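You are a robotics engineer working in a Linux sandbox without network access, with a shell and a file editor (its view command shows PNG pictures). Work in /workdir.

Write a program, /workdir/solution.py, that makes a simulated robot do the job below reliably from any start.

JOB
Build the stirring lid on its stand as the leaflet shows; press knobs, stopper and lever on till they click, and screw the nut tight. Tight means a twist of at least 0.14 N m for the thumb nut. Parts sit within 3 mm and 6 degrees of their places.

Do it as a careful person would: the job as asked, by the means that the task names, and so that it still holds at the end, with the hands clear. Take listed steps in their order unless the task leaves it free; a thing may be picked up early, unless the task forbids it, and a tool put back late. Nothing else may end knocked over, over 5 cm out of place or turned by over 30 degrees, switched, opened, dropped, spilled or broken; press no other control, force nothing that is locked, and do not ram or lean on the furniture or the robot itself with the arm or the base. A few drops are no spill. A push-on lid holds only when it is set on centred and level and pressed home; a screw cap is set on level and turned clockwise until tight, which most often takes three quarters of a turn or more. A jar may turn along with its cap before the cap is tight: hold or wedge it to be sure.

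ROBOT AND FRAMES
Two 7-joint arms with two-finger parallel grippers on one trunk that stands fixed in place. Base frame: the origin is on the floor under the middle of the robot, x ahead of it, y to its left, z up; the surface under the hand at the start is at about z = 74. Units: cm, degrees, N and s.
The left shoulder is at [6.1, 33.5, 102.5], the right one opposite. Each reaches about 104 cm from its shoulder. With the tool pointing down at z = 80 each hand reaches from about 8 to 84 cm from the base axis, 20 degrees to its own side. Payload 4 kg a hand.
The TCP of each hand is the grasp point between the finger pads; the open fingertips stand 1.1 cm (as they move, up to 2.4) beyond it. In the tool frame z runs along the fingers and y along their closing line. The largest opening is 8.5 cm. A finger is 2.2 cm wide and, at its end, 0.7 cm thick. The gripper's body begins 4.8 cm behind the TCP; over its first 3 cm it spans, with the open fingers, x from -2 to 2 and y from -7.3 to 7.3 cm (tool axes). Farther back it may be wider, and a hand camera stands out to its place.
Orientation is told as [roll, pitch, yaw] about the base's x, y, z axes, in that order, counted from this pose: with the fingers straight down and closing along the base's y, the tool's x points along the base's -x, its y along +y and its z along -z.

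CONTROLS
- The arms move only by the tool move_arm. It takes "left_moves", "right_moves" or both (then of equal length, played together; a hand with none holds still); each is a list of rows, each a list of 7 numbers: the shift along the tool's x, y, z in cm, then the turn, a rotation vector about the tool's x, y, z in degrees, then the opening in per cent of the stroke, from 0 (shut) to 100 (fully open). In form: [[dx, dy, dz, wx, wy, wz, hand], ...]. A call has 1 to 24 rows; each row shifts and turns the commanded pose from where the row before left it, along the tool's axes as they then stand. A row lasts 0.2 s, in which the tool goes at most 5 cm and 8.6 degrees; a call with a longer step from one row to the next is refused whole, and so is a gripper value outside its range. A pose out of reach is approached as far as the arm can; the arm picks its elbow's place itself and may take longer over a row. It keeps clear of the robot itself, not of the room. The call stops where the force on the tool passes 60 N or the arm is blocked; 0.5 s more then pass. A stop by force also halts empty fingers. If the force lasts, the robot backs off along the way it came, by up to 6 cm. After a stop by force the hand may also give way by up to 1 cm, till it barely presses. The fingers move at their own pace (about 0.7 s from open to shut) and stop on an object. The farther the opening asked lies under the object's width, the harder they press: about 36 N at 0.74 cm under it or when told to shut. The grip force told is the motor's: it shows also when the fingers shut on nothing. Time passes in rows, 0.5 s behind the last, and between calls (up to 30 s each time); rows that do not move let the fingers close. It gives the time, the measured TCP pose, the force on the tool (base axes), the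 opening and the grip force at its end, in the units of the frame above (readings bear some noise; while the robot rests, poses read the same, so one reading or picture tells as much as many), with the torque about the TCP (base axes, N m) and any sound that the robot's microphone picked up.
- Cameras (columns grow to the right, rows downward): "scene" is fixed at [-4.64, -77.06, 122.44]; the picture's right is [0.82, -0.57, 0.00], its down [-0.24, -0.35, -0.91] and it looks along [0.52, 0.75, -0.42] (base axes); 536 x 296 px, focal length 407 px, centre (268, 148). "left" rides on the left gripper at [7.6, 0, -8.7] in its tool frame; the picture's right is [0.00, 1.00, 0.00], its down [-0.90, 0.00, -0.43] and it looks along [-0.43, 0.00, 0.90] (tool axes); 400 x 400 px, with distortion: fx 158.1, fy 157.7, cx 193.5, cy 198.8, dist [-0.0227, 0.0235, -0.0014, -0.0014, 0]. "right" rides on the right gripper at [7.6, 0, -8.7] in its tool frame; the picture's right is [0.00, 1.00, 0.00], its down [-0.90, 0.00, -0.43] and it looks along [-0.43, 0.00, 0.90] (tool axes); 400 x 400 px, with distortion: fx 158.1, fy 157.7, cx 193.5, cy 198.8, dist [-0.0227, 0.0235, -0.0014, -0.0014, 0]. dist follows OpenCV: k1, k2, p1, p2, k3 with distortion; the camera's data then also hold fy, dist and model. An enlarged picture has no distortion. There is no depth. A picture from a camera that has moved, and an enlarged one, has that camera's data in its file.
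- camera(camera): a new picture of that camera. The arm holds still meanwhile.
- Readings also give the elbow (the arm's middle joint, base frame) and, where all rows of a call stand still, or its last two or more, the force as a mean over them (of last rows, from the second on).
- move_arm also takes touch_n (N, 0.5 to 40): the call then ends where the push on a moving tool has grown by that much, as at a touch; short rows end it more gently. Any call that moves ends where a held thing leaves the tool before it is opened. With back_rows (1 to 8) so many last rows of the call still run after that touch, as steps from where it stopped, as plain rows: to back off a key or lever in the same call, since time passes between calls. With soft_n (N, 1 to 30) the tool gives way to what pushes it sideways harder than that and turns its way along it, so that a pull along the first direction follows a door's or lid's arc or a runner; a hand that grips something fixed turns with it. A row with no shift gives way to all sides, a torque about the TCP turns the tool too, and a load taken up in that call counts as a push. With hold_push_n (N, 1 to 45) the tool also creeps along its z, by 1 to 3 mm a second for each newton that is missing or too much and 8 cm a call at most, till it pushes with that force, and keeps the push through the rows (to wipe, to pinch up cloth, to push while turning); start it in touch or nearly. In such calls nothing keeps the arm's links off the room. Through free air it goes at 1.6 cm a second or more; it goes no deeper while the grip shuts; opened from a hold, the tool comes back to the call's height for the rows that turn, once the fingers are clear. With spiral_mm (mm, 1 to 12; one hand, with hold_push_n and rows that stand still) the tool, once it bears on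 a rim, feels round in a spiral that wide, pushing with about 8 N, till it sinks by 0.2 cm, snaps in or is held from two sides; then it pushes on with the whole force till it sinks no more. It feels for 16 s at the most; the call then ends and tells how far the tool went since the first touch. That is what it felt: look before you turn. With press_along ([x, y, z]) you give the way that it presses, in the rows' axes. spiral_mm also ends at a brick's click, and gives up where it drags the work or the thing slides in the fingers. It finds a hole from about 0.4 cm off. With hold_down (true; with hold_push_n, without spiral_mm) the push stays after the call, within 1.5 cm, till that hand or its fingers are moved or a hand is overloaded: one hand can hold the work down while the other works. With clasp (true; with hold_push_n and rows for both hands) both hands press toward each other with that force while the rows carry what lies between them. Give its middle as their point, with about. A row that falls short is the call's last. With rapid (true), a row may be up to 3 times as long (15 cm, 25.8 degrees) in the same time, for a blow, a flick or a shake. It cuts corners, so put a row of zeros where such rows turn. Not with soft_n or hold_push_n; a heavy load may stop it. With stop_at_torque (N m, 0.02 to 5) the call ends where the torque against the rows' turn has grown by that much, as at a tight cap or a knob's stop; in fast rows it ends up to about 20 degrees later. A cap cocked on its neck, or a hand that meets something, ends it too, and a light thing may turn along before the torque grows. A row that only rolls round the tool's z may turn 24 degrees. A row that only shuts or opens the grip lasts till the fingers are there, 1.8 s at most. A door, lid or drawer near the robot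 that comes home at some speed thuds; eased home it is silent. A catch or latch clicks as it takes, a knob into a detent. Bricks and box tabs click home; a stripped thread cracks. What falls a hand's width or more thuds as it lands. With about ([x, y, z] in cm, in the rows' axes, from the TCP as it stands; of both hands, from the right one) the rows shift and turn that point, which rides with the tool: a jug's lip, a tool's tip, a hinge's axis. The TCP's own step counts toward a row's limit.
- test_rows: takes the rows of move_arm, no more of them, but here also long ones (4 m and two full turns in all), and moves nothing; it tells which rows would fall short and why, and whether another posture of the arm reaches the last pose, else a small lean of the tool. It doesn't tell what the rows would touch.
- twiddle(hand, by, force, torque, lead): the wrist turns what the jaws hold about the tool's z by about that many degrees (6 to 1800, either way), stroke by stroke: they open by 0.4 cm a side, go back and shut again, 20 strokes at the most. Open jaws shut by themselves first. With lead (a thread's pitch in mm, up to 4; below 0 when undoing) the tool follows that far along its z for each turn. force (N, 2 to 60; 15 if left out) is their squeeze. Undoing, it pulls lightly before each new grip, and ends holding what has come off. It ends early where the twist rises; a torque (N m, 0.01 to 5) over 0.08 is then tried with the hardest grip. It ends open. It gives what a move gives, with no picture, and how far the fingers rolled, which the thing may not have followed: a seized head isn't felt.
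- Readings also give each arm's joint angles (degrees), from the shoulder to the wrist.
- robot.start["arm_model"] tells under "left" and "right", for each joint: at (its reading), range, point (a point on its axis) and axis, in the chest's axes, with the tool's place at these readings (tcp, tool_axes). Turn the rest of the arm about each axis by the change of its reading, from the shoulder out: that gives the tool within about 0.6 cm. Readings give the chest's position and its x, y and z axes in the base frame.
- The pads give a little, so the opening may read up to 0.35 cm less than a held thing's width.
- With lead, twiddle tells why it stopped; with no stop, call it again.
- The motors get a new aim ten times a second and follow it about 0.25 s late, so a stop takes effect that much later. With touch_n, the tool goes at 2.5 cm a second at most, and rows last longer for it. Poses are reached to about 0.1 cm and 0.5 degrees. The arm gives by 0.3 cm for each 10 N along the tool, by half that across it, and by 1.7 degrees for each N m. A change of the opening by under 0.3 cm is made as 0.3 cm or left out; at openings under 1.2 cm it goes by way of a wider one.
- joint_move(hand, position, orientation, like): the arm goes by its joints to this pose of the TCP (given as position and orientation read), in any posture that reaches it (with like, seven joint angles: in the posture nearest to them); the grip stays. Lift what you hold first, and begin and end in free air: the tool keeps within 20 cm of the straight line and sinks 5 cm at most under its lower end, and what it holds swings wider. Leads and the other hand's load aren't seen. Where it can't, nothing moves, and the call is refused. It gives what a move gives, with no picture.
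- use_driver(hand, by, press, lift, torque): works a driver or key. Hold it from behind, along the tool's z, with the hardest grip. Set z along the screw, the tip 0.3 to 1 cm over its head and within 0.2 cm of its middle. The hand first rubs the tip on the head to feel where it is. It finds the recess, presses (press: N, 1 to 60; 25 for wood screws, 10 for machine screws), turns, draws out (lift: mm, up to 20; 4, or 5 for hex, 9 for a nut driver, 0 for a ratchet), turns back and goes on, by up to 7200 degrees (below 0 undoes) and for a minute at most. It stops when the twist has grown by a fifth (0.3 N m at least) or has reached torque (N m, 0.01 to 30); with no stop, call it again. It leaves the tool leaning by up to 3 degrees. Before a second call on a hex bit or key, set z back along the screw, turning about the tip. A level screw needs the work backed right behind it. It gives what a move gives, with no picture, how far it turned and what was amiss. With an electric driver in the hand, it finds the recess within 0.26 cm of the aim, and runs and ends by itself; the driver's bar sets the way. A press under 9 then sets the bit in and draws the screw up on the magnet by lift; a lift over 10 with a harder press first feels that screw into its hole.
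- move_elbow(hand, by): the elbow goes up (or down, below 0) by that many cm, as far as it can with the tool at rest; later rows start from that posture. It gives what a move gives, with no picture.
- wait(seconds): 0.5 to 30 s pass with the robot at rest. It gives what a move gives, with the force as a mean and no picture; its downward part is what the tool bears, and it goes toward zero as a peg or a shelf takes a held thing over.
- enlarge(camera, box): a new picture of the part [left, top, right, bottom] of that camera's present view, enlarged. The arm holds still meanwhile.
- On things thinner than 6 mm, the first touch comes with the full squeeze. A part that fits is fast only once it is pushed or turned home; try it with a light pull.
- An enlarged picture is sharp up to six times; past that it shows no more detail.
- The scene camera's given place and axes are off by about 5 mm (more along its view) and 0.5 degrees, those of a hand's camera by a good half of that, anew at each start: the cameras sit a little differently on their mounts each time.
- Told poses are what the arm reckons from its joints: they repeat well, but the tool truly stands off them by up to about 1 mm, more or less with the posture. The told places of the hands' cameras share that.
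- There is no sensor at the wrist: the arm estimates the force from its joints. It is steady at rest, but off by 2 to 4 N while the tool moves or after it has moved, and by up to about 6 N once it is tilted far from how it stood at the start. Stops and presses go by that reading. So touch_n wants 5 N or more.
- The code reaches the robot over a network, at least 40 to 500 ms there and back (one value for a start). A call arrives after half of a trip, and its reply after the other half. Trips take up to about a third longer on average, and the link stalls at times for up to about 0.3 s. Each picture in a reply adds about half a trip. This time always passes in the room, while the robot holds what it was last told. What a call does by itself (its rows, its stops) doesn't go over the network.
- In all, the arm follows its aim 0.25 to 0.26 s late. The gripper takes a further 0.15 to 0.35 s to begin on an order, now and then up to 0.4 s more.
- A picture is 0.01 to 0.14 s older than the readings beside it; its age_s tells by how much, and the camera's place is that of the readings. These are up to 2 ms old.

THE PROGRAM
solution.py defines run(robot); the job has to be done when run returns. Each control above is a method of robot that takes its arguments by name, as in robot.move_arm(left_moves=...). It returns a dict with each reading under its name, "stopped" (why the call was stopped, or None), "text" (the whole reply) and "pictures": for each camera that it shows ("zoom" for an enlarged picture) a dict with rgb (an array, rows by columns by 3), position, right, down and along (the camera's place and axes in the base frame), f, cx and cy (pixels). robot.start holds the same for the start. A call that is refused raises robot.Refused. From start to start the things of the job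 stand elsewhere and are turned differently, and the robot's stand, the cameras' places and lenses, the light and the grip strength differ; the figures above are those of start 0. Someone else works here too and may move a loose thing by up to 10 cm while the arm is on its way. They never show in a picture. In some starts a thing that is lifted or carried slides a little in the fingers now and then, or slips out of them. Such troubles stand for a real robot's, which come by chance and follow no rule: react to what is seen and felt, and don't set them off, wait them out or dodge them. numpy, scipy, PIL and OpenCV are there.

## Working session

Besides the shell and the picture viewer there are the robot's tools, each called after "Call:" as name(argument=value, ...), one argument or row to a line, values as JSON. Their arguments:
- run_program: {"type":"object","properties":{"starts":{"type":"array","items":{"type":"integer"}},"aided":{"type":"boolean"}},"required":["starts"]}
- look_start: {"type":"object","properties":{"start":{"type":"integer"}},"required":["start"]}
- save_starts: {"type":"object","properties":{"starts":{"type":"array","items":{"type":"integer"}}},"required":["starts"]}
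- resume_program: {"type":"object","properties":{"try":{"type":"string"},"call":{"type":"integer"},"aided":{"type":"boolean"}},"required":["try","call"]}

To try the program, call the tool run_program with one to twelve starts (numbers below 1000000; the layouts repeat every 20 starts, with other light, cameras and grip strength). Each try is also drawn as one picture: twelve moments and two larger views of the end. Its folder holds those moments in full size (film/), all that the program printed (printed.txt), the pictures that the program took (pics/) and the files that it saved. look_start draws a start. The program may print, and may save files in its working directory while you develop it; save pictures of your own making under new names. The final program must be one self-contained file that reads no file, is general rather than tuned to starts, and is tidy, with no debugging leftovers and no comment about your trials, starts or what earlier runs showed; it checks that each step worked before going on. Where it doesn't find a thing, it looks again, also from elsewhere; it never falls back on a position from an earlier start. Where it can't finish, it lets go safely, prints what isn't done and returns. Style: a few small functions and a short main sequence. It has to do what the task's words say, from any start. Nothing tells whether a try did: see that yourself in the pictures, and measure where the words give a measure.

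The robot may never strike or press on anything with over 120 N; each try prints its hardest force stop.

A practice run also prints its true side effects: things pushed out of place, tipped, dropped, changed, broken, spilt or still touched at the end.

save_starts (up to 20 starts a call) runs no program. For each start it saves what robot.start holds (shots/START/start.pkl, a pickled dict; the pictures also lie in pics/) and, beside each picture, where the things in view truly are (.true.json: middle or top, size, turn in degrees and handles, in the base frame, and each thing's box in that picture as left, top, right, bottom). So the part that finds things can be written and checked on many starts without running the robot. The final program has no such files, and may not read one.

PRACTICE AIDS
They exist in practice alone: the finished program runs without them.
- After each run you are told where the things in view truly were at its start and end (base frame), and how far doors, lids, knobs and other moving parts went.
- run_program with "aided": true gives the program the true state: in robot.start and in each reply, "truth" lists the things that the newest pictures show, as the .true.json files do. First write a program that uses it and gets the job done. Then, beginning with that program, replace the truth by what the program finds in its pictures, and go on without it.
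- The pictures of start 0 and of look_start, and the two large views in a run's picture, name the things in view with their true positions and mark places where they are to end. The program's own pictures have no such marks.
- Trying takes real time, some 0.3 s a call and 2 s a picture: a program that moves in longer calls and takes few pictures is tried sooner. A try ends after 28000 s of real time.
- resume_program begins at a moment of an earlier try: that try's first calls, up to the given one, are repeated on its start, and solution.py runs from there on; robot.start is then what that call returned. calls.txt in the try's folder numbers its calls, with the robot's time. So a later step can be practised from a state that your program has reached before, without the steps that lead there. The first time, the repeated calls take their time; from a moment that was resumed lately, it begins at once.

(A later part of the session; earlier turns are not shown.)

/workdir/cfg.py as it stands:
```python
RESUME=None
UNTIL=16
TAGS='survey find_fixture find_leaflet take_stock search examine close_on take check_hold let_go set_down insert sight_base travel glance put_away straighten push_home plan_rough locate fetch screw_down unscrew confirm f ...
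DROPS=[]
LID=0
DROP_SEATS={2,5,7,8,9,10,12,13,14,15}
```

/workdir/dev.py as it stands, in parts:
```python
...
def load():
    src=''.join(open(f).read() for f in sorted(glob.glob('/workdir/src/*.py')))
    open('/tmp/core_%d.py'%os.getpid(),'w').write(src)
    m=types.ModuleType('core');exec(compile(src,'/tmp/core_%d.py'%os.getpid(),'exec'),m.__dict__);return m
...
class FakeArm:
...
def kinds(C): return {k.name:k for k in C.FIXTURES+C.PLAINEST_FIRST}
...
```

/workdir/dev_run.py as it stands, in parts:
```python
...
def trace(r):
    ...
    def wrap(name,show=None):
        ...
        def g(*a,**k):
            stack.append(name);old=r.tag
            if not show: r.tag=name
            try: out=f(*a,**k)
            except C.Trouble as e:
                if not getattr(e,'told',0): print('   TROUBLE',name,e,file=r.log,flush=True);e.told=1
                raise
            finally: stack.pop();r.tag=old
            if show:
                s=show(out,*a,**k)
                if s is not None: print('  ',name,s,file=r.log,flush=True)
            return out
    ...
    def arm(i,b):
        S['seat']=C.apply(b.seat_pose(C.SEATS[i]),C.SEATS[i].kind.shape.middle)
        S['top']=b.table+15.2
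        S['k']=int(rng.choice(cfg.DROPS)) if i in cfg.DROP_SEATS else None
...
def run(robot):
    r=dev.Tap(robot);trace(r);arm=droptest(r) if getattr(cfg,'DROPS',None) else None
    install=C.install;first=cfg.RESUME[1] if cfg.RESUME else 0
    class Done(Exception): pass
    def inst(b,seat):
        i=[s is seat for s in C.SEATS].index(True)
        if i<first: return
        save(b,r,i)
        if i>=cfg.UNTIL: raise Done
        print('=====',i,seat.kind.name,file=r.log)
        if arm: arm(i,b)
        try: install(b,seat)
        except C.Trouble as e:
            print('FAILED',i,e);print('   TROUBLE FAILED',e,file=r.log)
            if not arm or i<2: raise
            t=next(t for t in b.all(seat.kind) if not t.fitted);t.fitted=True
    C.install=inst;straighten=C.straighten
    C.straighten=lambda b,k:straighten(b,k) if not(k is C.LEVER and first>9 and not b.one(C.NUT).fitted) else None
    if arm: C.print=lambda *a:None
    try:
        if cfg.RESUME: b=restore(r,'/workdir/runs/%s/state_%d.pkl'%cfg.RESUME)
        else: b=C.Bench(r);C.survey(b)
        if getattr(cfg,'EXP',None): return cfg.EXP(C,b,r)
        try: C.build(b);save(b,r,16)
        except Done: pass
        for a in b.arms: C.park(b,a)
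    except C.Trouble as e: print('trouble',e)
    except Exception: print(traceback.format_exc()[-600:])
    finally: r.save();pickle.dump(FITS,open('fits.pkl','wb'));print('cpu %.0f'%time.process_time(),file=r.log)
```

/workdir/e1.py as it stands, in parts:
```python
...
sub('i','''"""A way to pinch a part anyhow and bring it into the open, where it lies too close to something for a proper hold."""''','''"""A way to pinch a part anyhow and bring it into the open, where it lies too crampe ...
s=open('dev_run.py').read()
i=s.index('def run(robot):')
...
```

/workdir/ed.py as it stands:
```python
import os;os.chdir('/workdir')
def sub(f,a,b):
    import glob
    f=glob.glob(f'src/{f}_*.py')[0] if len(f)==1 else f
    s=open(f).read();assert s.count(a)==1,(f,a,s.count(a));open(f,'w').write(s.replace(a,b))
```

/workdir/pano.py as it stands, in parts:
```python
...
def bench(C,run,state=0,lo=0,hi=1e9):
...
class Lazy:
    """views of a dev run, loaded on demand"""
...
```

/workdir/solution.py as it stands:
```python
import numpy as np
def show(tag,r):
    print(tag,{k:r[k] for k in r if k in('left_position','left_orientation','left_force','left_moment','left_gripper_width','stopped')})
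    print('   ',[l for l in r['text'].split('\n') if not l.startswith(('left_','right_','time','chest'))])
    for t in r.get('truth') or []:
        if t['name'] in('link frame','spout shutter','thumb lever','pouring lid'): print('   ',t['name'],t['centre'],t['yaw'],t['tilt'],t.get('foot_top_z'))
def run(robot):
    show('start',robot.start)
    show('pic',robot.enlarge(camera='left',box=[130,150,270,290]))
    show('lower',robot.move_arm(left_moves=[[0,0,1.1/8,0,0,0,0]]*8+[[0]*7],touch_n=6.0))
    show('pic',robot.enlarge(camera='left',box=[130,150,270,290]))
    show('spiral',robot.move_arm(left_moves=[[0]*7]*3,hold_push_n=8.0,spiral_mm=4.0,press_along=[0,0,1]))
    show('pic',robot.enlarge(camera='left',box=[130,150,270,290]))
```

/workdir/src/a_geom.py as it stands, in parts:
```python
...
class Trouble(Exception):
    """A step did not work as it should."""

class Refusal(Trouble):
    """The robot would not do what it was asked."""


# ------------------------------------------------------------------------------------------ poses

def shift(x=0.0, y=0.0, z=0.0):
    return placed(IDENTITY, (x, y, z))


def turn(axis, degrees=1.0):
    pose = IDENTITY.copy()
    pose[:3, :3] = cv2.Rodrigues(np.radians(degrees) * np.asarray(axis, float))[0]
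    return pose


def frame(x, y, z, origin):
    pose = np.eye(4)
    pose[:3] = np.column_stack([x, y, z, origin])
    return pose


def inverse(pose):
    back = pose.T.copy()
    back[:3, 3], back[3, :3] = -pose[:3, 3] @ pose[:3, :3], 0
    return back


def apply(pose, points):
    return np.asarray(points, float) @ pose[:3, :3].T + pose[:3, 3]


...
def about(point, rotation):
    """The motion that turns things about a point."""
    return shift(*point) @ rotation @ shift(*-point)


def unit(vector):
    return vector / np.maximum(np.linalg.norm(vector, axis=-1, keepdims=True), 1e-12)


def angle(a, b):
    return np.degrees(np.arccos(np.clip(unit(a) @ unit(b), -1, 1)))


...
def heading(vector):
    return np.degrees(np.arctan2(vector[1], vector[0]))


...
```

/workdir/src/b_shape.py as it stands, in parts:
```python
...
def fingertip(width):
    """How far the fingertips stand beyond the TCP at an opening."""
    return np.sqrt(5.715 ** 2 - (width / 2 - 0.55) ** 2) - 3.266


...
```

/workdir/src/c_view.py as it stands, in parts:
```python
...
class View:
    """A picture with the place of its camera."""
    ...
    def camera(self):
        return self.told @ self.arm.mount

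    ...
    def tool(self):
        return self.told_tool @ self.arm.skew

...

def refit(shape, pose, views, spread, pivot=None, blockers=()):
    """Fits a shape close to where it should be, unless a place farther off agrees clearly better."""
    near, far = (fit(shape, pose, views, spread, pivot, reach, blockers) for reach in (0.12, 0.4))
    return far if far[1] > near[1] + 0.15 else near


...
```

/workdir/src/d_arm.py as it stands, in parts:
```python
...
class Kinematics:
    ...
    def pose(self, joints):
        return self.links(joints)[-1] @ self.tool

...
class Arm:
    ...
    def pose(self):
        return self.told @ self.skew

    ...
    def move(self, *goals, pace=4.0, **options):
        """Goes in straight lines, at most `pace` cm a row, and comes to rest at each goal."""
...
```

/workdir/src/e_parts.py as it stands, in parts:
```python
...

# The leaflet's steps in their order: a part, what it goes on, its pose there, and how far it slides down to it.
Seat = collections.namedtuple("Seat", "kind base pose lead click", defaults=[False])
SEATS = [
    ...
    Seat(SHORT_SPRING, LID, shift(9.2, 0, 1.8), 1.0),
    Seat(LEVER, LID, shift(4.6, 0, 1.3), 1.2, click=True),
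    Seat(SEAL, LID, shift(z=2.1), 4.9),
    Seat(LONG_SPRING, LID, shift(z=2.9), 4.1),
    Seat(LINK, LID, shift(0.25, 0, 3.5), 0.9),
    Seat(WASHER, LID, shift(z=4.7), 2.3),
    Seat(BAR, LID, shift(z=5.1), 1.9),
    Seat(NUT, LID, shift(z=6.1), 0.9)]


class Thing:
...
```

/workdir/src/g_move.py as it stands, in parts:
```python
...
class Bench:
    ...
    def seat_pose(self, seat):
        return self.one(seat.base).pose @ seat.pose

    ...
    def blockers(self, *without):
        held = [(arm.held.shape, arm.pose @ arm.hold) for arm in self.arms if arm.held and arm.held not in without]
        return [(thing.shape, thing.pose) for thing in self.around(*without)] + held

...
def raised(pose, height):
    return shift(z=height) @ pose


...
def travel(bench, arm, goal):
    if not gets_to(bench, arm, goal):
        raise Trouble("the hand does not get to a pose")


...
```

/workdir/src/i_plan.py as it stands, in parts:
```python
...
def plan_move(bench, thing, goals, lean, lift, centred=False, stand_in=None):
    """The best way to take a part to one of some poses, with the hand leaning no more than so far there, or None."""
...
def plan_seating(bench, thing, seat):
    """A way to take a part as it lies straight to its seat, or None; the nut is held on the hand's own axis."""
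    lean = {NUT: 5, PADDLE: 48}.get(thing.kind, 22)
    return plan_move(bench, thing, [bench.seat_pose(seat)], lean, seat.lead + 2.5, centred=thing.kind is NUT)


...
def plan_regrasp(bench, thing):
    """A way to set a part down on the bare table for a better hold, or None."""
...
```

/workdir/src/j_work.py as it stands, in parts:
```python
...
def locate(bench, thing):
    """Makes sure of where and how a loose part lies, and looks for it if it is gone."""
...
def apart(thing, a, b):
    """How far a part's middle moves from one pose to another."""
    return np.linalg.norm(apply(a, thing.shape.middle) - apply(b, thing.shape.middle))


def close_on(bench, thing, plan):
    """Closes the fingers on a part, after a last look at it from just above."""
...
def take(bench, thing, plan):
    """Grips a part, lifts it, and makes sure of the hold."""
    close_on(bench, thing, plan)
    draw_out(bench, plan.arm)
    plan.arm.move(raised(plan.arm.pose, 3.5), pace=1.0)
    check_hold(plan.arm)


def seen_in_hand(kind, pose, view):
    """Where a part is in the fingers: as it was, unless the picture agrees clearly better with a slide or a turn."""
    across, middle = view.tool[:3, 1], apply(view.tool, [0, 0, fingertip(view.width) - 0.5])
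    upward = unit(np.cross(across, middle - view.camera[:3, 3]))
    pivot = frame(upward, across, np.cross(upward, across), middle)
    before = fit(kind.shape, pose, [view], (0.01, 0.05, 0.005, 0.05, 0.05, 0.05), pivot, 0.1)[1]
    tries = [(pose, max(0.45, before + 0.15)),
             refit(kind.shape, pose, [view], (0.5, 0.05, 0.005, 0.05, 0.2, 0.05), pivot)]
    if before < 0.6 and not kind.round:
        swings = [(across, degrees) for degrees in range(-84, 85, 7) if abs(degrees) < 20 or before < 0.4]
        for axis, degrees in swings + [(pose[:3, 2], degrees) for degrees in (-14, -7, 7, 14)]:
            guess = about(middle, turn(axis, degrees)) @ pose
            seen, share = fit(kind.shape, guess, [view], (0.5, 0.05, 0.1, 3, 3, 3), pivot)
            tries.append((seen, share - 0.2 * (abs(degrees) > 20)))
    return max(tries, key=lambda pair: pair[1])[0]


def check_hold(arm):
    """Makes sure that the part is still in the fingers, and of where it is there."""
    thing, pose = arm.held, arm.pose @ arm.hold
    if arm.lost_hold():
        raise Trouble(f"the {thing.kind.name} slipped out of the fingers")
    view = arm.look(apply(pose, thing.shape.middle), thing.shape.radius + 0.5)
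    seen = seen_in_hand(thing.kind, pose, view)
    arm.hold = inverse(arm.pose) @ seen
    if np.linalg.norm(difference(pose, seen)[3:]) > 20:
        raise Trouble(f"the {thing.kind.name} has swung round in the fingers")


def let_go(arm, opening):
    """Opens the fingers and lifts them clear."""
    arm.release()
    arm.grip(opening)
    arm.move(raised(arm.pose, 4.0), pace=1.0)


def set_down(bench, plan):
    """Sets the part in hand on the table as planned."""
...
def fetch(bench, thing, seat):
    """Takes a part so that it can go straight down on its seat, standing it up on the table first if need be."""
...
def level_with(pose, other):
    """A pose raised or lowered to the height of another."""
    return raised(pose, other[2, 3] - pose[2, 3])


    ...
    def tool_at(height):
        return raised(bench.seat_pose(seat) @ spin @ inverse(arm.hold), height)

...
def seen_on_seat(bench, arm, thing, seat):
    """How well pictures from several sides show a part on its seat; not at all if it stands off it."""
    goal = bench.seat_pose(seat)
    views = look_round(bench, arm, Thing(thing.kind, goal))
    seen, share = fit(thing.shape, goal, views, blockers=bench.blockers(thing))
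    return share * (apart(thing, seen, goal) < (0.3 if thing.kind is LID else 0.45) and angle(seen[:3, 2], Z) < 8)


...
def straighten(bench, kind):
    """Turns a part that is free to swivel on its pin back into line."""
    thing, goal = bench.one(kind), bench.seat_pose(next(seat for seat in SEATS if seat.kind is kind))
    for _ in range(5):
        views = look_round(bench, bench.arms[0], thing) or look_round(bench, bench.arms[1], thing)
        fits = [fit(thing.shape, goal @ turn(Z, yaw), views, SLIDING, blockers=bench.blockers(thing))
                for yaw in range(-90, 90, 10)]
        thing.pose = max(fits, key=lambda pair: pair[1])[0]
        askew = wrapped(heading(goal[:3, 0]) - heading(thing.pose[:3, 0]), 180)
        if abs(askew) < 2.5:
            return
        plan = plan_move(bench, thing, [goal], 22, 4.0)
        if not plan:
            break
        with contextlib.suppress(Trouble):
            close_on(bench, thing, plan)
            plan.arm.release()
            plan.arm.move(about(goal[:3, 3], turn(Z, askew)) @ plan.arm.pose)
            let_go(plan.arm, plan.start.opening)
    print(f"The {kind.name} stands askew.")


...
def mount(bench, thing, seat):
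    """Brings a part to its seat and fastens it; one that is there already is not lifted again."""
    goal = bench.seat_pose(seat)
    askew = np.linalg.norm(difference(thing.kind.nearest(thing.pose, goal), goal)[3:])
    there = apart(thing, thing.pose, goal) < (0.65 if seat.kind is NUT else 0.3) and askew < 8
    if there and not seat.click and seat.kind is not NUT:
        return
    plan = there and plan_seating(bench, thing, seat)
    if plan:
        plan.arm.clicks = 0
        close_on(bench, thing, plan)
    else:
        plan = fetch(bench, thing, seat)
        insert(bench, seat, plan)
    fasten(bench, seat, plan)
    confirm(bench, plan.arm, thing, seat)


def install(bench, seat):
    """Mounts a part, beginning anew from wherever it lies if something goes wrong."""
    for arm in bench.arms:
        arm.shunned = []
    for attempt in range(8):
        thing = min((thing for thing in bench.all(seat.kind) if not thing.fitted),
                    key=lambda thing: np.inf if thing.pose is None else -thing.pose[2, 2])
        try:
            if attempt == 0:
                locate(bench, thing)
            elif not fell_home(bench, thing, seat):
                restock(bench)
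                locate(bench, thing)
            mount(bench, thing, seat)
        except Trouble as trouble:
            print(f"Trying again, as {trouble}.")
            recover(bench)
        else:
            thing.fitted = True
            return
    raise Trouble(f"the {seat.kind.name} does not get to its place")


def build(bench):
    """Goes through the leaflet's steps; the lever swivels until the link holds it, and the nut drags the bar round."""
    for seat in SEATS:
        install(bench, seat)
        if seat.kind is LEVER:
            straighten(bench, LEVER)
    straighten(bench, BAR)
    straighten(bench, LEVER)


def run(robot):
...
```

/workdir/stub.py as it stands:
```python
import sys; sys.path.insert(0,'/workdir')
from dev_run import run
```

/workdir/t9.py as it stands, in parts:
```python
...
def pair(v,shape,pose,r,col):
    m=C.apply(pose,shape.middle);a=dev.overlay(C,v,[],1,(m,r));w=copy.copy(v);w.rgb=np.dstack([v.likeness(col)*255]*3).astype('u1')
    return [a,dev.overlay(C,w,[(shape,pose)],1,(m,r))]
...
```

View /workdir/v/a.png

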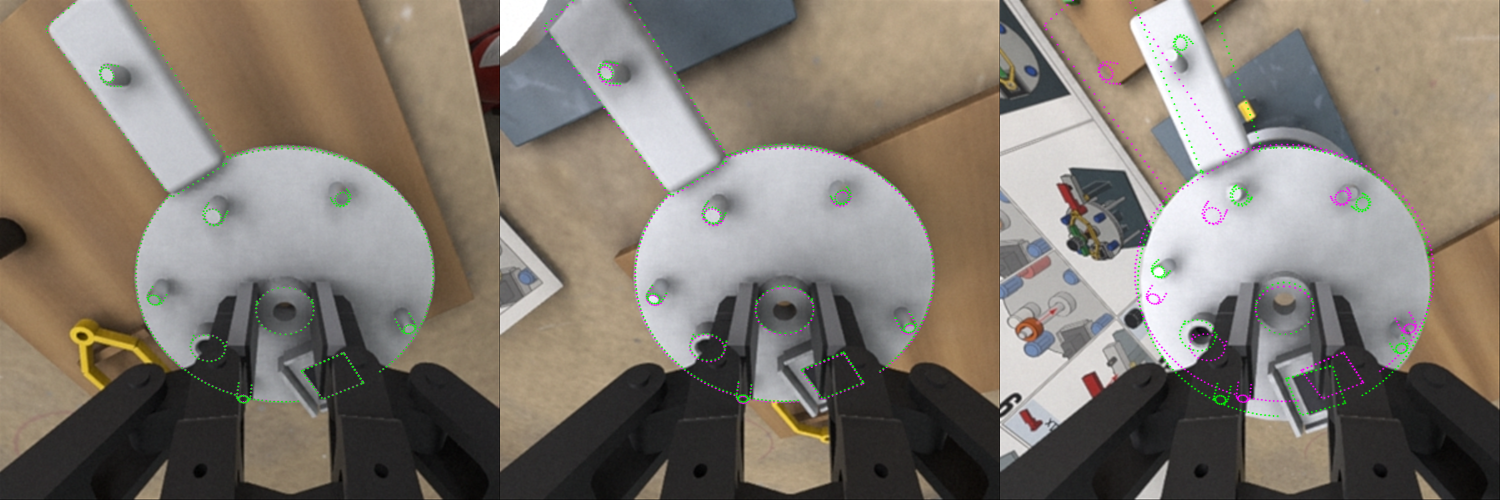

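```bash
cd /workdir && python - <<'E'
from ed import sub
s=open('src/j_work.py').read()
a=s.index('def seen_in_hand');b=s.index('def check_hold')
s=s[:a]+'''def turned_fits(shape, pose, view, pivot, most):
    """Fits of a part in the fingers, from guesses that it has swung between the pads by up to so much, or spun."""
    swings = [(pivot[:3, 1], degrees) for degrees in range(-most, most + 1, 7)]
    for axis, degrees in swings + [(pose[:3, 2], degrees) for degrees in (-14, -7, 7, 14)]:
        guess = about(pivot[:3, 3], turn(axis, degrees)) @ pose
        seen, share = fit(shape, guess, [view], (0.5, 0.05, 0.1, 3, 3, 3), pivot)
        yield seen, share - 0.2 * (abs(degrees) > 20)


def seen_in_hand(kind, pose, view):
    """Where a part is in the fingers: as it was, unless the picture agrees clearly better with a slide or a turn."""
    across, middle = view.tool[:3, 1], apply(view.tool, [0, 0, fingertip(view.width) - 0.5])
    upward = unit(np.cross(across, middle - view.camera[:3, 3]))
    pivot = frame(upward, across, np.cross(upward, across), middle)
    before = fit(kind.shape, pose, [view], (0.01, 0.05, 0.005, 0.05, 0.05, 0.05), pivot, 0.1)[1]
    tries = [refit(kind.shape, pose, [view], (0.5, 0.05, 0.005, 0.05, 0.2, 0.05), pivot)]
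    if before < 0.6 and not kind.round:
        tries += turned_fits(kind.shape, pose, view, pivot, 84 if before < 0.4 else 14)
    if before < 0.4 and kind is LID:
        tries += turned_fits(kind.shape, max(tries, key=lambda pair: pair[1])[0], view, pivot, 14)
    return max([(pose, max(0.45, before + 0.15)), *tries], key=lambda pair: pair[1])[0]


'''+s[b:]
open('src/j_work.py','w').write(s)
import pickle,dev,pano,numpy as np,cv2,time
C=dev.load();K=dev.kinds(C);ims=[]
run='026_start31';V=pano.Lazy(C,run);F=pickle.load(open(f'runs/{run}/fits.pkl','rb'))
L=[f for f in F if f['name']=='lid' and 'check_hold' in f['stack'] and f['reach']==.1]
for f in L[2:9]:
    k=K['lid'];v=V[f['views'][0]];S=[];fit=C.fit
    def g(*a,**kw):
        o=fit(*a,**kw);S.append(o);return o
    t=time.time();C.fit=g;p=C.seen_in_hand(k,f['pose'],v);C.fit=fit
    print(v.n,round(max(s[1] for s in S),2),C.apply(p,k.shape.middle).round(1),round(C.angle(p[:3,2],C.Z)),round(C.heading(p[:3,0])),f['truth'][0]['centre'],f['truth'][0]['tilt'],f['truth'][0]['yaw'],round(time.time()-t,1))
E
```

```text
192 0.73 [52.5  6.5 91.6] 13 -97 [52.5, 6.4, 91.6] 13 -97.0 3.1
195 0.71 [52.6  6.6 89.7] 13 -97 [52.6, 6.5, 89.7] 13 -97.0 2.6
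201 0.71 [52.5  6.5 90.5] 14 -97 [52.5, 6.4, 90.5] 13 -97.0 2.7
204 0.7 [52.5  6.3 89.7] 13 -97 [52.6, 6.3, 89.7] 13 -97.0 2.6
210 0.71 [52.5  6.3 90.6] 13 -97 [52.5, 6.3, 90.7] 13 -97.0 2.7
213 0.67 [52.6  6.7 89.6] 13 -97 [52.6, 6.7, 89.6] 13 -97.0 3.4
220 0.73 [52.5  6.5 91.2] 3 -97 [52.5, 6.4, 91.2] 3 -97.0 2.6
```

```bash
cd /workdir && python - <<'E'
from ed import sub
sub('j',"if before < 0.4 and kind is LID:","if before < 0.4 and kind in (LID, LEVER):")
sub('j',"            arm.move(tool_at(height) @ shift(ahead))\n","            arm.move(tool_at(height) @ shift(ahead), pace=0.5, touch_n=10.0)\n")
sub('j','''        if short < (0.95 if seat.kind is NUT else 0.45) or (seat.click and arm.clicks):
            return
''','''        astray = apart(arm.held, level_with(arm.pose, tool_at(0.0)) @ arm.hold, tool_at(0.0) @ arm.hold) > 0.55
        if (short < (0.95 if seat.kind is NUT else 0.45) and not astray) or (seat.click and arm.clicks):
            return
''')
E
cat > t24.py <<'E'
"""seat checks on the pictures of 049_start47"""
import dev,numpy as np,json,cv2
C=dev.load();np.set_printoptions(precision=2,suppress=True)
def view(k,w=5.4):
    f=f'runs/049_start47/pics/{k:03d}_zoom.json';p=json.load(open(f));p['rgb']=cv2.imread(f[:-4]+'png')[...,::-1].copy()
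    a=A;a.told=C.frame(p['right'],p['down'],p['along'],p['position'])@C.inverse(C.CAMERA);a.width=w;return C.View(p,a)
A=dev.FakeArm('left')
lid=C.shift(48,3.95,81.48)@C.turn(C.Z,-90)
V=[view(k) for k in(1130,1132,1134)]
lid,s=C.fit(C.LID.shape,lid,V,C.LEVEL);print(lid[:3,3],s)
for i in (12,7):
  seat=C.SEATS[i];goal=lid@seat.pose;sh=seat.kind.shape
  B=[(t.kind.shape,lid@t.pose) for t in C.SEATS[2:13] if t is not seat]+[(C.LID.shape,lid)]
  for off in 1.6*C.CROSS:
    for reach in(.4,.8):
      p,s=C.fit(sh,C.shift(*off)@goal,V,reach=reach,blockers=B);print(i,off,reach,'%.2f'%s,C.apply(p,sh.middle)-C.apply(goal,sh.middle),'%.0f'%C.angle(p[:3,2],C.Z))
E
python t24.py; grep -h -A6 "confirm" runs/0{24,25,26,31,43}*/calls.log | grep "^   fit" | grep -v "fit lid\|fit stand" | cut -c1-150 | head -40
```

```text
[47.69  3.78 81.97] 0.1916076876804927
12 [0. 0. 0.] 0.4 0.29 [-0.2   0.28  0.1 ] 6
12 [0. 0. 0.] 0.8 0.88 [-0.23  0.93  0.23] 0
12 [0.8 0.  0. ] 0.4 0.11 [0.48 0.04 0.17] 5
12 [0.8 0.  0. ] 0.8 0.52 [-0.14  0.85  0.19] 2
12 [-0.8 -0.  -0. ] 0.4 0.09 [-0.88  0.11  0.11] 5
12 [-0.8 -0.  -0. ] 0.8 0.88 [-0.23  0.93  0.23] 0
12 [0.  0.8 0. ] 0.4 0.88 [-0.23  0.94  0.23] 0
12 [0.  0.8 0. ] 0.8 0.89 [-0.23  0.94  0.23] 0
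12 [-0.  -0.8 -0. ] 0.4 0.22 [-0.33 -0.41  0.3 ] 1
12 [-0.  -0.8 -0. ] 0.8 0.27 [-0.29  0.17  0.32] 2
7 [0. 0. 0.] 0.4 0.35 [-0.01  0.01 -0.02] 1
7 [0. 0. 0.] 0.8 0.37 [-0.08 -0.02  0.05] 4
7 [0.8 0.  0. ] 0.4 0.14 [ 0.75  0.05 -0.05] 2
7 [0.8 0.  0. ] 0.8 0.34 [-0.06  0.03 -0.04] 0
7 [-0.8 -0.  -0. ] 0.4 0.22 [-0.87  0.03 -0.07] 5
7 [-0.8 -0.  -0. ] 0.8 0.17 [-0.68  0.08 -0.15] 8
7 [0.  0.8 0. ] 0.4 0.12 [-0.13  0.61  0.16] 4
7 [0.  0.8 0. ] 0.8 0.12 [-0.07  0.7  -0.62] 13
7 [-0.  -0.8 -0. ] 0.4 0.24 [ 0.05 -0.67 -0.1 ] 1
7 [-0.  -0.8 -0. ] 0.8 0.33 [-0.24 -0.31  0.05] 19
   fit drive bar 0.12 [47.71  4.22 86.58] t2.5 y-88.9 moved [-0.14  0.18 -0.52] ERR [-0.19  0.22  2.48] true t0 y91
   fit long spring 0.47 [52.85  8.85 85.39] t0.8 y-124.9 moved [-0.07 -0.09  0.18] ERR [-0.05 -0.05  0.09] true t0 y-131
   fit washer 0.88 [52.77  8.97 86.27] t0.1 y-93.7 moved [-0.07  0.04 -0.04] ERR [-0.03 -0.03 -0.13] true t0 y-114
   fit paddle 0.64 [47.82  4.1  81.74] t0.1 y-90.4 moved [-0.03 -0.01  0.01] ERR [-0.08  0.1   0.04] true t0 y-90
   fit long spring 0.02 [48.03  4.57 85.21] t10.1 y-92.2 moved [-0.    0.59 -0.06] ERR [0.03 0.67 0.71] true t0 y140
   fit washer 0.99 [47.91  4.08 85.51] t0.4 y-120.0 moved [-0.04  0.04 -0.86] ERR [-0.09  0.08 -0.09] true t0 y-29
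   fit paddle 0.65 [47.87  4.   81.77] t0.1 y-89.5 moved [-0.07 -0.01  0.05] ERR [-0.03 -0.    0.07] true t0 y-90
   fit long spring 0.47 [47.7  13.9  85.45] t2.3 y-105.5 moved [-0.05  0.01  0.19] ERR [ 0.   -0.    0.15] true t0 y109
   fit shutter 0.66 [52.9  13.17 84.78] t3.5 y-89.8 moved [-0.08  0.03  0.16] ERR [ 0.   -0.03  0.18] true t4 y-90
   fit long spring 0.49 [52.81  9.11 85.38] t2.3 y-81.0 moved [0.01 0.14 0.1 ] ERR [-0.09  0.01  0.08] true t0 y-101
   fit long spring 0.44 [42.87  9.05 85.39] t5.0 y-74.2 moved [-0.02  0.13  0.12] ERR [-0.03 -0.15  0.09] true t0 y9
   fit long spring 0.44 [42.86  9.14 85.38] t3.1 y-123.3 moved [0.03 0.05 0.08] ERR [-0.04  0.04  0.08] true t0 y-128
   fit long spring 0.48 [43.01  8.9  85.39] t0.2 y-73.4 moved [-0.02  0.05  0.15] ERR [ 0.01 -0.    0.09] true t0 y-178
   fit long spring 0.41 [47.96  4.02 85.45] t2.2 y-86.5 moved [ 0.03 -0.    0.18] ERR [-0.04  0.02  0.15] true t0 y-89
   fit paddle 0.64 [47.85  4.03 81.74] t0.1 y-89.8 moved [-0.02  0.01 -0.05] ERR [-0.05  0.03  0.04] true t0 y-90
   fit long spring 0.46 [47.75  3.98 85.45] t2.9 y-103.7 moved [-0.1   0.02  0.13] ERR [0.05 0.08 0.15] true t0 y155
```

```bash
cd /workdir && python - <<'E'
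from ed import sub
sub('a','''class Refusal(Trouble):
    """The robot would not do what it was asked."""
''','''class Refusal(Trouble):
    """The robot would not do what it was asked."""


class Defeat(Exception):
    """A step has failed so often that the job is given up."""
''')
sub('c','''def refit(shape, pose, views, spread, pivot=None, blockers=()):''','''def refit(shape, pose, views, spread, pivot=None, blockers=(), reaches=(0.12, 0.4)):''')
sub('c',"for reach in (0.12, 0.4))","for reach in reaches)")
sub('e','''# The leaflet's steps in their order: a part, what it goes on, its pose there, and how far it slides down to it.
Seat = collections.namedtuple("Seat", "kind base pose lead click", defaults=[False])''','''# The leaflet's steps in their order: a part, what it goes on, its pose there, how far it slides down to it,
# whether it clicks, and which part that lies loose it covers.
Seat = collections.namedtuple("Seat", "kind base pose lead click covers", defaults=[False, None])''')
sub('e',"1.2, click=True),","1.2, click=True, covers=SHORT_SPRING),")
sub('e',"shift(0.25, 0, 3.5), 0.9),","shift(0.25, 0, 3.5), 0.9, covers=SHUTTER),")
sub('e','''    Seat(NUT, LID, shift(z=6.1), 0.9)]
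''','''    Seat(NUT, LID, shift(z=6.1), 0.9)]
SEAT_OF = {seat.kind: seat for seat in SEATS}
''')
sub('j',"bench.seat_pose(next(seat for seat in SEATS if seat.kind is kind))","bench.seat_pose(SEAT_OF[kind])")
sub('j','''    seen, share = fit(thing.shape, goal, views, blockers=bench.blockers(thing))
    return share * (apart(thing, seen, goal) < (0.3 if thing.kind is LID else 0.45) and angle(seen[:3, 2], Z) < 8)
''','''    seen, share = refit(thing.shape, goal, views, FREE, blockers=bench.blockers(thing), reaches=(0.4, 0.9))
    slack = 0.3 if thing.kind in (LID, SHUTTER, LINK) else 0.45
    return share * (apart(thing, seen, goal) < slack and angle(seen[:3, 2], Z) < 8)
''')
sub('j','''    else:
        plan = fetch(bench, thing, seat)
''','''    else:
        if seat.covers and thing.middle[2] < bench.table + 7:
            reseat(bench, seat.covers)
        plan = fetch(bench, thing, seat)
''')
sub('j','''    raise Trouble(f"the {seat.kind.name} does not get to its place")
''','''    raise Defeat(f"the {seat.kind.name} does not get to its place")


def reseat(bench, kind):
    """Puts a part back if it has been jogged off its seat since it was fitted."""
    thing = bench.one(kind)
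    if seen_on_seat(bench, bench.arms[0], thing, SEAT_OF[kind]) < 0.4:
        thing.fitted = False
        install(bench, SEAT_OF[kind])
''')
sub('j','''    straighten(bench, BAR)
    straighten(bench, LEVER)
''','''    straighten(bench, BAR)
    straighten(bench, LEVER)
    reseat(bench, LINK)
''')
sub('j','''    except Trouble as trouble:
        left =''','''    except (Trouble, Defeat) as trouble:
        left =''')
sub('dev_run.py',"        except C.Trouble as e:\n            print('FAILED'","        except C.Defeat as e:\n            print('FAILED'")
sub('dev_run.py',"except C.Trouble as e: print('trouble',e)","except (C.Trouble,C.Defeat) as e: print('trouble',e)")
sub('dev_run.py',"        if i<first: return\n","        if r.nested: return install(b,seat)\n        if i<first: return\n")
sub('dev_run.py',"    C.install=inst;","""    reseat=C.reseat;r.nested=0
    def res(b,k):
        r.nested+=1;print('   RESEAT check',k.name,file=r.log)
        try: reseat(b,k)
        finally: r.nested-=1
    C.reseat=res
    C.install=inst;""")
E
awk 'length>120' src/*.py; grep -h "STATE 12\|STATE 9 " runs/043_start4*/calls.log; cat ev.py | head -20; cat show.py
```

```text
STATE 9 call 587 cpu 96
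STATE 12 call 792 cpu 115
STATE 9 call 713 cpu 99
STATE 12 call 842 cpu 113
"""ev.py run [seat [maxlines]] : troubles per seat, or the notes of one seat"""
import sys,re,glob,collections
for run in sorted(glob.glob('/workdir/runs/'+sys.argv[1]+'*')):
    cur=-1;out=[];T=collections.OrderedDict();n='0'
    for l in open(run+'/calls.log'):
        l=l.rstrip();w=l.split()
        if l.startswith('====='): cur=int(w[1])
        if w[0].isdigit(): n=w[0]
        if len(sys.argv)>2:
            if cur==int(sys.argv[2]) and not w[0].isdigit(): out.append(n+' '+l.strip()[:170])
        elif 'TROUBLE' in l: T.setdefault((cur,' '.join(w[2:])[:70]),[]).append(n)
    print(run[14:],'last seat',cur,l[:20],*['\n   %d %s @%s'%(*k,','.join(v[:4])) for k,v in T.items()])
    print(*out[:int(sys.argv[3]) if len(sys.argv)>3 else 40],sep='\n',end='\n' if out else '')
"""show.py run [first seat [last seat]] : condensed call log"""
import sys,re,glob
run=glob.glob('/workdir/runs/'+sys.argv[1]+'*')[-1];a=int(sys.argv[2]) if len(sys.argv)>2 else -1;b=int(sys.argv[3]) if len(sys.argv)>3 else (a if a>=0 else 99)
cur=-1
for l in open(run+'/calls.log'):
    l=l.rstrip()
    if l.startswith('====='): cur=int(l.split()[1])
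    if not a<=cur<=b: continue
    w=l.split()
    if w[0].isdigit():
        if w[2]=='enlarge' or (w[1] in('travel','survey','examine','search') and l.endswith(' ')==False and re.search(r'\] [\d.]+$',l)): continue
        l=re.sub(r'move_arm ([lr])=\((\d+),\[.*?\],([\d.]+)\)',r'\1\2',l)
    print(l[:330])
```

```bash
cd /workdir && cat > sabot.py <<'E'
"""practice only: mishaps made on purpose, to try the checks"""
import numpy as np
def lever_under(C,b,r,rng):
    t=b.one(C.LEVER);C.locate(b,t);s=b.one(C.STAND).pose[:3,3];yaw=rng.uniform(-20,20)
    goal=C.shift(*s)@C.turn(C.Z,yaw)@C.shift(-13,0,1.1)
    for _ in range(3):
        plan=C.plan_move(b,t,[goal],10,3.)
        if plan: break
        plan=C.plan_regrasp(b,t);C.take(b,t,plan);C.set_down(b,plan);C.locate(b,t)
    C.take(b,t,plan);a=plan.arm;C.travel(b,a,C.raised(goal@C.inverse(a.hold),3));a.move(goal@C.inverse(a.hold))
    a.move(goal@C.shift(rng.uniform(3.8,4.6))@C.inverse(a.hold),pace=.4,touch_n=8.);C.let_go(a,plan.end.opening)
def jog_shutter(C,b,r,rng):
    t=b.one(C.SHUTTER);was=t.pose;plan=C.plan_seating(b,t,C.SEAT_OF[C.SHUTTER]);C.close_on(b,t,plan);a=plan.arm
    d=np.array([0,rng.choice([-1,-1,1])*rng.uniform(.5,1.1),0]);print('   JOG',d,file=r.log);p=a.pose
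    a.move(C.raised(p,.45),C.shift(*d)@C.raised(p,.45));C.let_go(a,plan.start.opening);t.pose=was
E
python - <<'E'
from ed import sub
sub('dev_run.py',"        if arm: arm(i,b)\n","""        if arm: arm(i,b)
        if i in getattr(cfg,'SABOT',{}):
            import sabot;getattr(sabot,cfg.SABOT[i])(C,b,r,np.random.default_rng(int(r.start['pictures']['scene']['rgb'].sum())+i));print('   SABOTAGED',file=r.log)
""")
E
echo "SABOT={9:'lever_under',12:'jog_shutter'}" >> cfg.py; sed -i "s/ recover'.split/ recover draw_out reseat'.split/" cfg.py; cp stub.py solution.py; cat cfg.py
```

```text
RESUME=None
UNTIL=16
TAGS='survey find_fixture find_leaflet take_stock search examine close_on take check_hold let_go set_down insert sight_base travel glance put_away straighten push_home plan_rough locate fetch screw_down unscrew confirm fasten restock recover draw_out reseat'.split()
DROPS=[]
LID=0
DROP_SEATS={2,5,7,8,9,10,12,13,14,15}
SABOT={9:'lever_under',12:'jog_shutter'}
```

Call:
run_program(
  starts=[55,56,57,58],
  aided=true,
)

```text
start 55: the program ran to its end; ended at 2065 s after 1164 calls; force stops 0; side effects: none; picture: runs/051_start55/film.png
truly, at the start (base frame, cm): stirring paddle middle [51.5, 28.8, 81.9], turned -81.0 degrees; pouring lid middle [37.2, 30.2, 76.6], turned 70.0 degrees; spout shutter middle [47.4, -17.9, 76.4], turned -90.0 degrees; short spring middle [44.4, -21.2, 75.8], turned -96.0 degrees; link frame middle [49.8, 39.5, 76.3], turned -81.0 degrees; shaft seal middle [32.4, -9.6, 74.9], turned -104.0 degrees; long spring middle [40.1, -26.0, 76.1], turned -150.0 degrees; thrust washer middle [47.4, -12.7, 76.1], turned -90.0 degrees; drive bar middle [52.4, -15.0, 75.7], turned -90.0 degrees; clamp knob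 middle [39.4, -5.3, 74.7], turned -60.0 degrees; clamp knob middle [41.6, -14.8, 75.9], turned -88.0 degrees; clamp knob middle [40.0, -20.1, 75.9], turned -79.0 degrees; clamp knob middle [35.0, -15.1, 75.9], turned -23.0 degrees; vent stopper middle [47.3, -31.0, 75.8], turned 179.0 degrees; thumb lever middle [52.4, -26.0, 76.7], turned -90.0 degrees; thumb nut middle [44.7, -27.1, 76.0], turned 71.0 degrees
truly, at the end (base frame, cm): stirring paddle middle [47.9, 4.0, 81.8], turned -89.0 degrees; pouring lid middle [48.0, 1.3, 82.9], turned -90.0 degrees; spout shutter middle [48.0, 8.1, 84.5], turned -91.0 degrees; short spring middle [48.0, -5.2, 84.0], turned -104.0 degrees; link frame middle [48.0, 3.8, 85.4], turned -90.0 degrees; shaft seal middle [48.0, 4.0, 84.0], turned 125.0 degrees; long spring middle [48.0, 3.9, 85.3], turned -61.0 degrees; thrust washer middle [48.0, 3.9, 86.4], turned -31.0 degrees; drive bar middle [48.0, 4.0, 87.1], turned -90.0 degrees; clamp knob middle [44.2, 7.0, 83.8], turned -101.0 degrees; clamp knob middle [51.8, 7.0, 83.8], turned 150.0 degrees; clamp knob middle [44.2, 1.0, 83.8], turned -175.0 degrees; clamp knob middle [51.8, 1.0, 83.8], turned -144.0 degrees; vent stopper middle [51.6, 4.0, 83.9], turned 74.0 degrees; thumb lever middle [48.0, -3.1, 84.3], turned -90.0 degrees; thumb nut middle [48.0, 4.0, 88.5], turned 100.0 degrees

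start 56: the program ran to its end; ended at 1935 s after 1157 calls; force stops 0; side effects: none; picture: runs/051_start56/film.png
truly, at the start (base frame, cm): stirring paddle middle [46.2, 27.0, 81.9], turned -95.0 degrees; pouring lid middle [32.7, 35.9, 76.6], turned -64.0 degrees; spout shutter middle [42.4, -12.9, 76.4], turned -90.0 degrees; short spring middle [32.4, -21.2, 75.8], turned -142.0 degrees; link frame middle [47.2, 37.8, 76.3], turned -95.0 degrees; shaft seal middle [37.3, -5.0, 75.6], turned -5.0 degrees; long spring middle [39.0, -13.5, 76.1], turned -92.0 degrees; thrust washer middle [42.4, -7.7, 76.1], turned -90.0 degrees; drive bar middle [47.4, -10.0, 75.7], turned -90.0 degrees; clamp knob middle [24.2, -12.4, 74.7], turned -152.0 degrees; clamp knob middle [39.9, -18.7, 75.9], turned 11.0 degrees; clamp knob middle [34.0, -18.2, 75.9], turned 69.0 degrees; clamp knob middle [35.3, -28.4, 74.7], turned -115.0 degrees; vent stopper middle [38.4, -28.3, 74.6], turned -19.0 degrees; thumb lever middle [48.2, -18.1, 76.1], turned -33.0 degrees; thumb nut middle [28.0, -21.4, 76.0], turned -76.0 degrees
truly, at the end (base frame, cm): stirring paddle middle [42.9, 9.0, 81.7], turned -90.0 degrees; pouring lid middle [42.9, 6.4, 82.9], turned -90.0 degrees; spout shutter middle [43.0, 13.2, 84.5], turned -91.0 degrees; short spring middle [42.9, -0.1, 84.0], turned -116.0 degrees; link frame middle [42.9, 8.8, 85.4], turned -91.0 degrees; shaft seal middle [42.9, 9.1, 84.0], turned -54.0 degrees; long spring middle [42.9, 9.1, 85.3], turned -125.0 degrees; thrust washer middle [42.9, 9.1, 86.4], turned -124.0 degrees; drive bar middle [42.9, 9.1, 87.1], turned -91.0 degrees; clamp knob middle [39.1, 6.1, 83.8], turned -93.0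 degrees; clamp knob middle [39.1, 12.1, 83.8], turned -162.0 degrees; clamp knob middle [46.7, 6.1, 83.8], turned 113.0 degrees; clamp knob middle [46.7, 12.1, 83.8], turned 121.0 degrees; vent stopper middle [46.5, 9.1, 83.9], turned 132.0 degrees; thumb lever middle [42.9, 2.0, 84.3], turned -90.0 degrees; thumb nut middle [42.9, 9.0, 88.5], turned -1.0 degrees
Trying again, as the long spring is not seen on its seat.

start 57: the program ran to its end; ended at 1923 s after 1097 calls; force stops 0; side effects: none; picture: runs/051_start57/film.png
truly, at the start (base frame, cm): stirring paddle middle [46.4, 25.7, 81.9], turned -90.0 degrees; pouring lid middle [35.9, 29.7, 76.6], turned 81.0 degrees; spout shutter middle [42.4, -12.9, 76.4], turned -90.0 degrees; short spring middle [41.6, -22.0, 75.8], turned -163.0 degrees; link frame middle [46.5, 36.5, 76.3], turned -90.0 degrees; shaft seal middle [36.9, -7.7, 75.6], turned -90.0 degrees; long spring middle [40.4, -17.9, 76.1], turned -175.0 degrees; thrust washer middle [42.4, -7.7, 76.1], turned -90.0 degrees; drive bar middle [47.4, -10.0, 75.7], turned -90.0 degrees; clamp knob middle [26.3, -8.9, 75.0], turned -149.0 degrees; clamp knob middle [34.0, -14.2, 75.9], turned 177.0 degrees; clamp knob middle [44.2, -16.8, 75.9], turned -77.0 degrees; clamp knob middle [31.2, -30.4, 74.7], turned 178.0 degrees; vent stopper middle [32.7, -7.8, 75.8], turned -80.0 degrees; thumb lever middle [47.4, -21.0, 76.7], turned -90.0 degrees; thumb nut middle [23.9, -11.1, 74.8], turned -130.0 degrees
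truly, at the end (base frame, cm): stirring paddle middle [42.9, 9.1, 81.8], turned -89.0 degrees; pouring lid middle [42.9, 6.4, 82.9], turned -89.0 degrees; spout shutter middle [42.8, 13.2, 84.6], turned -90.0 degrees; short spring middle [42.9, -0.2, 84.0], turned -88.0 degrees; link frame middle [42.9, 8.8, 85.4], turned -89.0 degrees; shaft seal middle [42.9, 9.1, 84.0], turned -130.0 degrees; long spring middle [42.9, 9.1, 85.3], turned -167.0 degrees; thrust washer middle [42.8, 9.2, 86.4], turned -16.0 degrees; drive bar middle [42.9, 9.2, 87.1], turned -90.0 degrees; clamp knob middle [46.7, 6.1, 83.8], turned -48.0 degrees; clamp knob middle [46.6, 12.1, 83.8], turned 60.0 degrees; clamp knob middle [39.0, 12.1, 83.8], turned -154.0 degrees; clamp knob middle [39.1, 6.1, 83.8], turned 55.0 degrees; vent stopper middle [46.5, 9.1, 83.9], turned -152.0 degrees; thumb lever middle [42.9, 2.0, 84.3], turned -90.0 degrees; thumb nut middle [42.9, 9.2, 88.5], turned 171.0 degrees

start 58: the program ran to its end; ended at 1003 s after 530 calls; force stops 0; side effects: sl lever is still touched; picture: runs/051_start58/film.png
truly, at the start (base frame, cm): stirring paddle middle [54.6, 30.3, 81.9], turned -81.0 degrees; pouring lid middle [41.9, 33.8, 76.6], turned -81.0 degrees; spout shutter middle [53.4, -13.5, 76.4], turned 174.0 degrees; link frame middle [53.0, 41.0, 76.3], turned -81.0 degrees; shaft seal middle [53.0, -25.9, 75.6], turned 7.0 degrees; long spring middle [42.9, -8.4, 76.1], turned 89.0 degrees; thrust washer middle [52.4, -7.7, 76.1], turned -90.0 degrees; drive bar middle [57.4, -10.0, 75.7], turned -90.0 degrees; clamp knob middle [41.8, -2.2, 75.0], turned 90.0 degrees; clamp knob middle [41.4, -12.9, 76.2], turned -90.0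 degrees; clamp knob middle [49.1, -21.4, 75.9], turned 172.0 degrees; clamp knob middle [36.5, -20.3, 75.0], turned -143.0 degrees; vent stopper middle [60.9, -10.3, 74.6], turned -17.0 degrees; thumb lever middle [57.4, -21.0, 76.7], turned -90.0 degrees; thumb nut middle [33.5, -25.5, 74.8], turned 75.0 degrees; small parts board middle [48.9, -15.5, 75.2], turned -90.0 degrees
truly, at the end (base frame, cm): stirring paddle middle [53.0, 9.0, 81.8], turned -91.0 degrees; pouring lid middle [53.0, 6.4, 82.9], turned -91.0 degrees; spout shutter middle [53.1, 13.2, 84.5], turned -91.0 degrees; link frame middle [53.0, 41.0, 76.3], turned -81.0 degrees; shaft seal middle [53.0, -25.9, 75.6], turned 7.0 degrees; long spring middle [49.0, -8.3, 76.1], turned 81.0 degrees; thrust washer middle [52.4, -7.7, 76.1], turned -90.0 degrees; drive bar middle [57.4, -10.0, 75.7], turned -90.0 degrees; clamp knob middle [56.9, 12.0, 83.8], turned 45.0 degrees; clamp knob middle [49.3, 12.1, 83.8], turned -79.0 degrees; clamp knob middle [49.2, 6.1, 83.8], turned -154.0 degrees; clamp knob middle [56.8, 6.0, 83.8], turned -60.0 degrees; vent stopper middle [56.6, 9.0, 83.9], turned 119.0 degrees; thumb lever middle [57.4, -20.6, 77.5], turned -89.0 degrees; thumb nut middle [33.5, -25.5, 74.8], turned 75.0 degrees; small parts board middle [48.9, -15.5, 75.2], turned -90.0 degrees
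trouble the lever has swung round in the fingers
```

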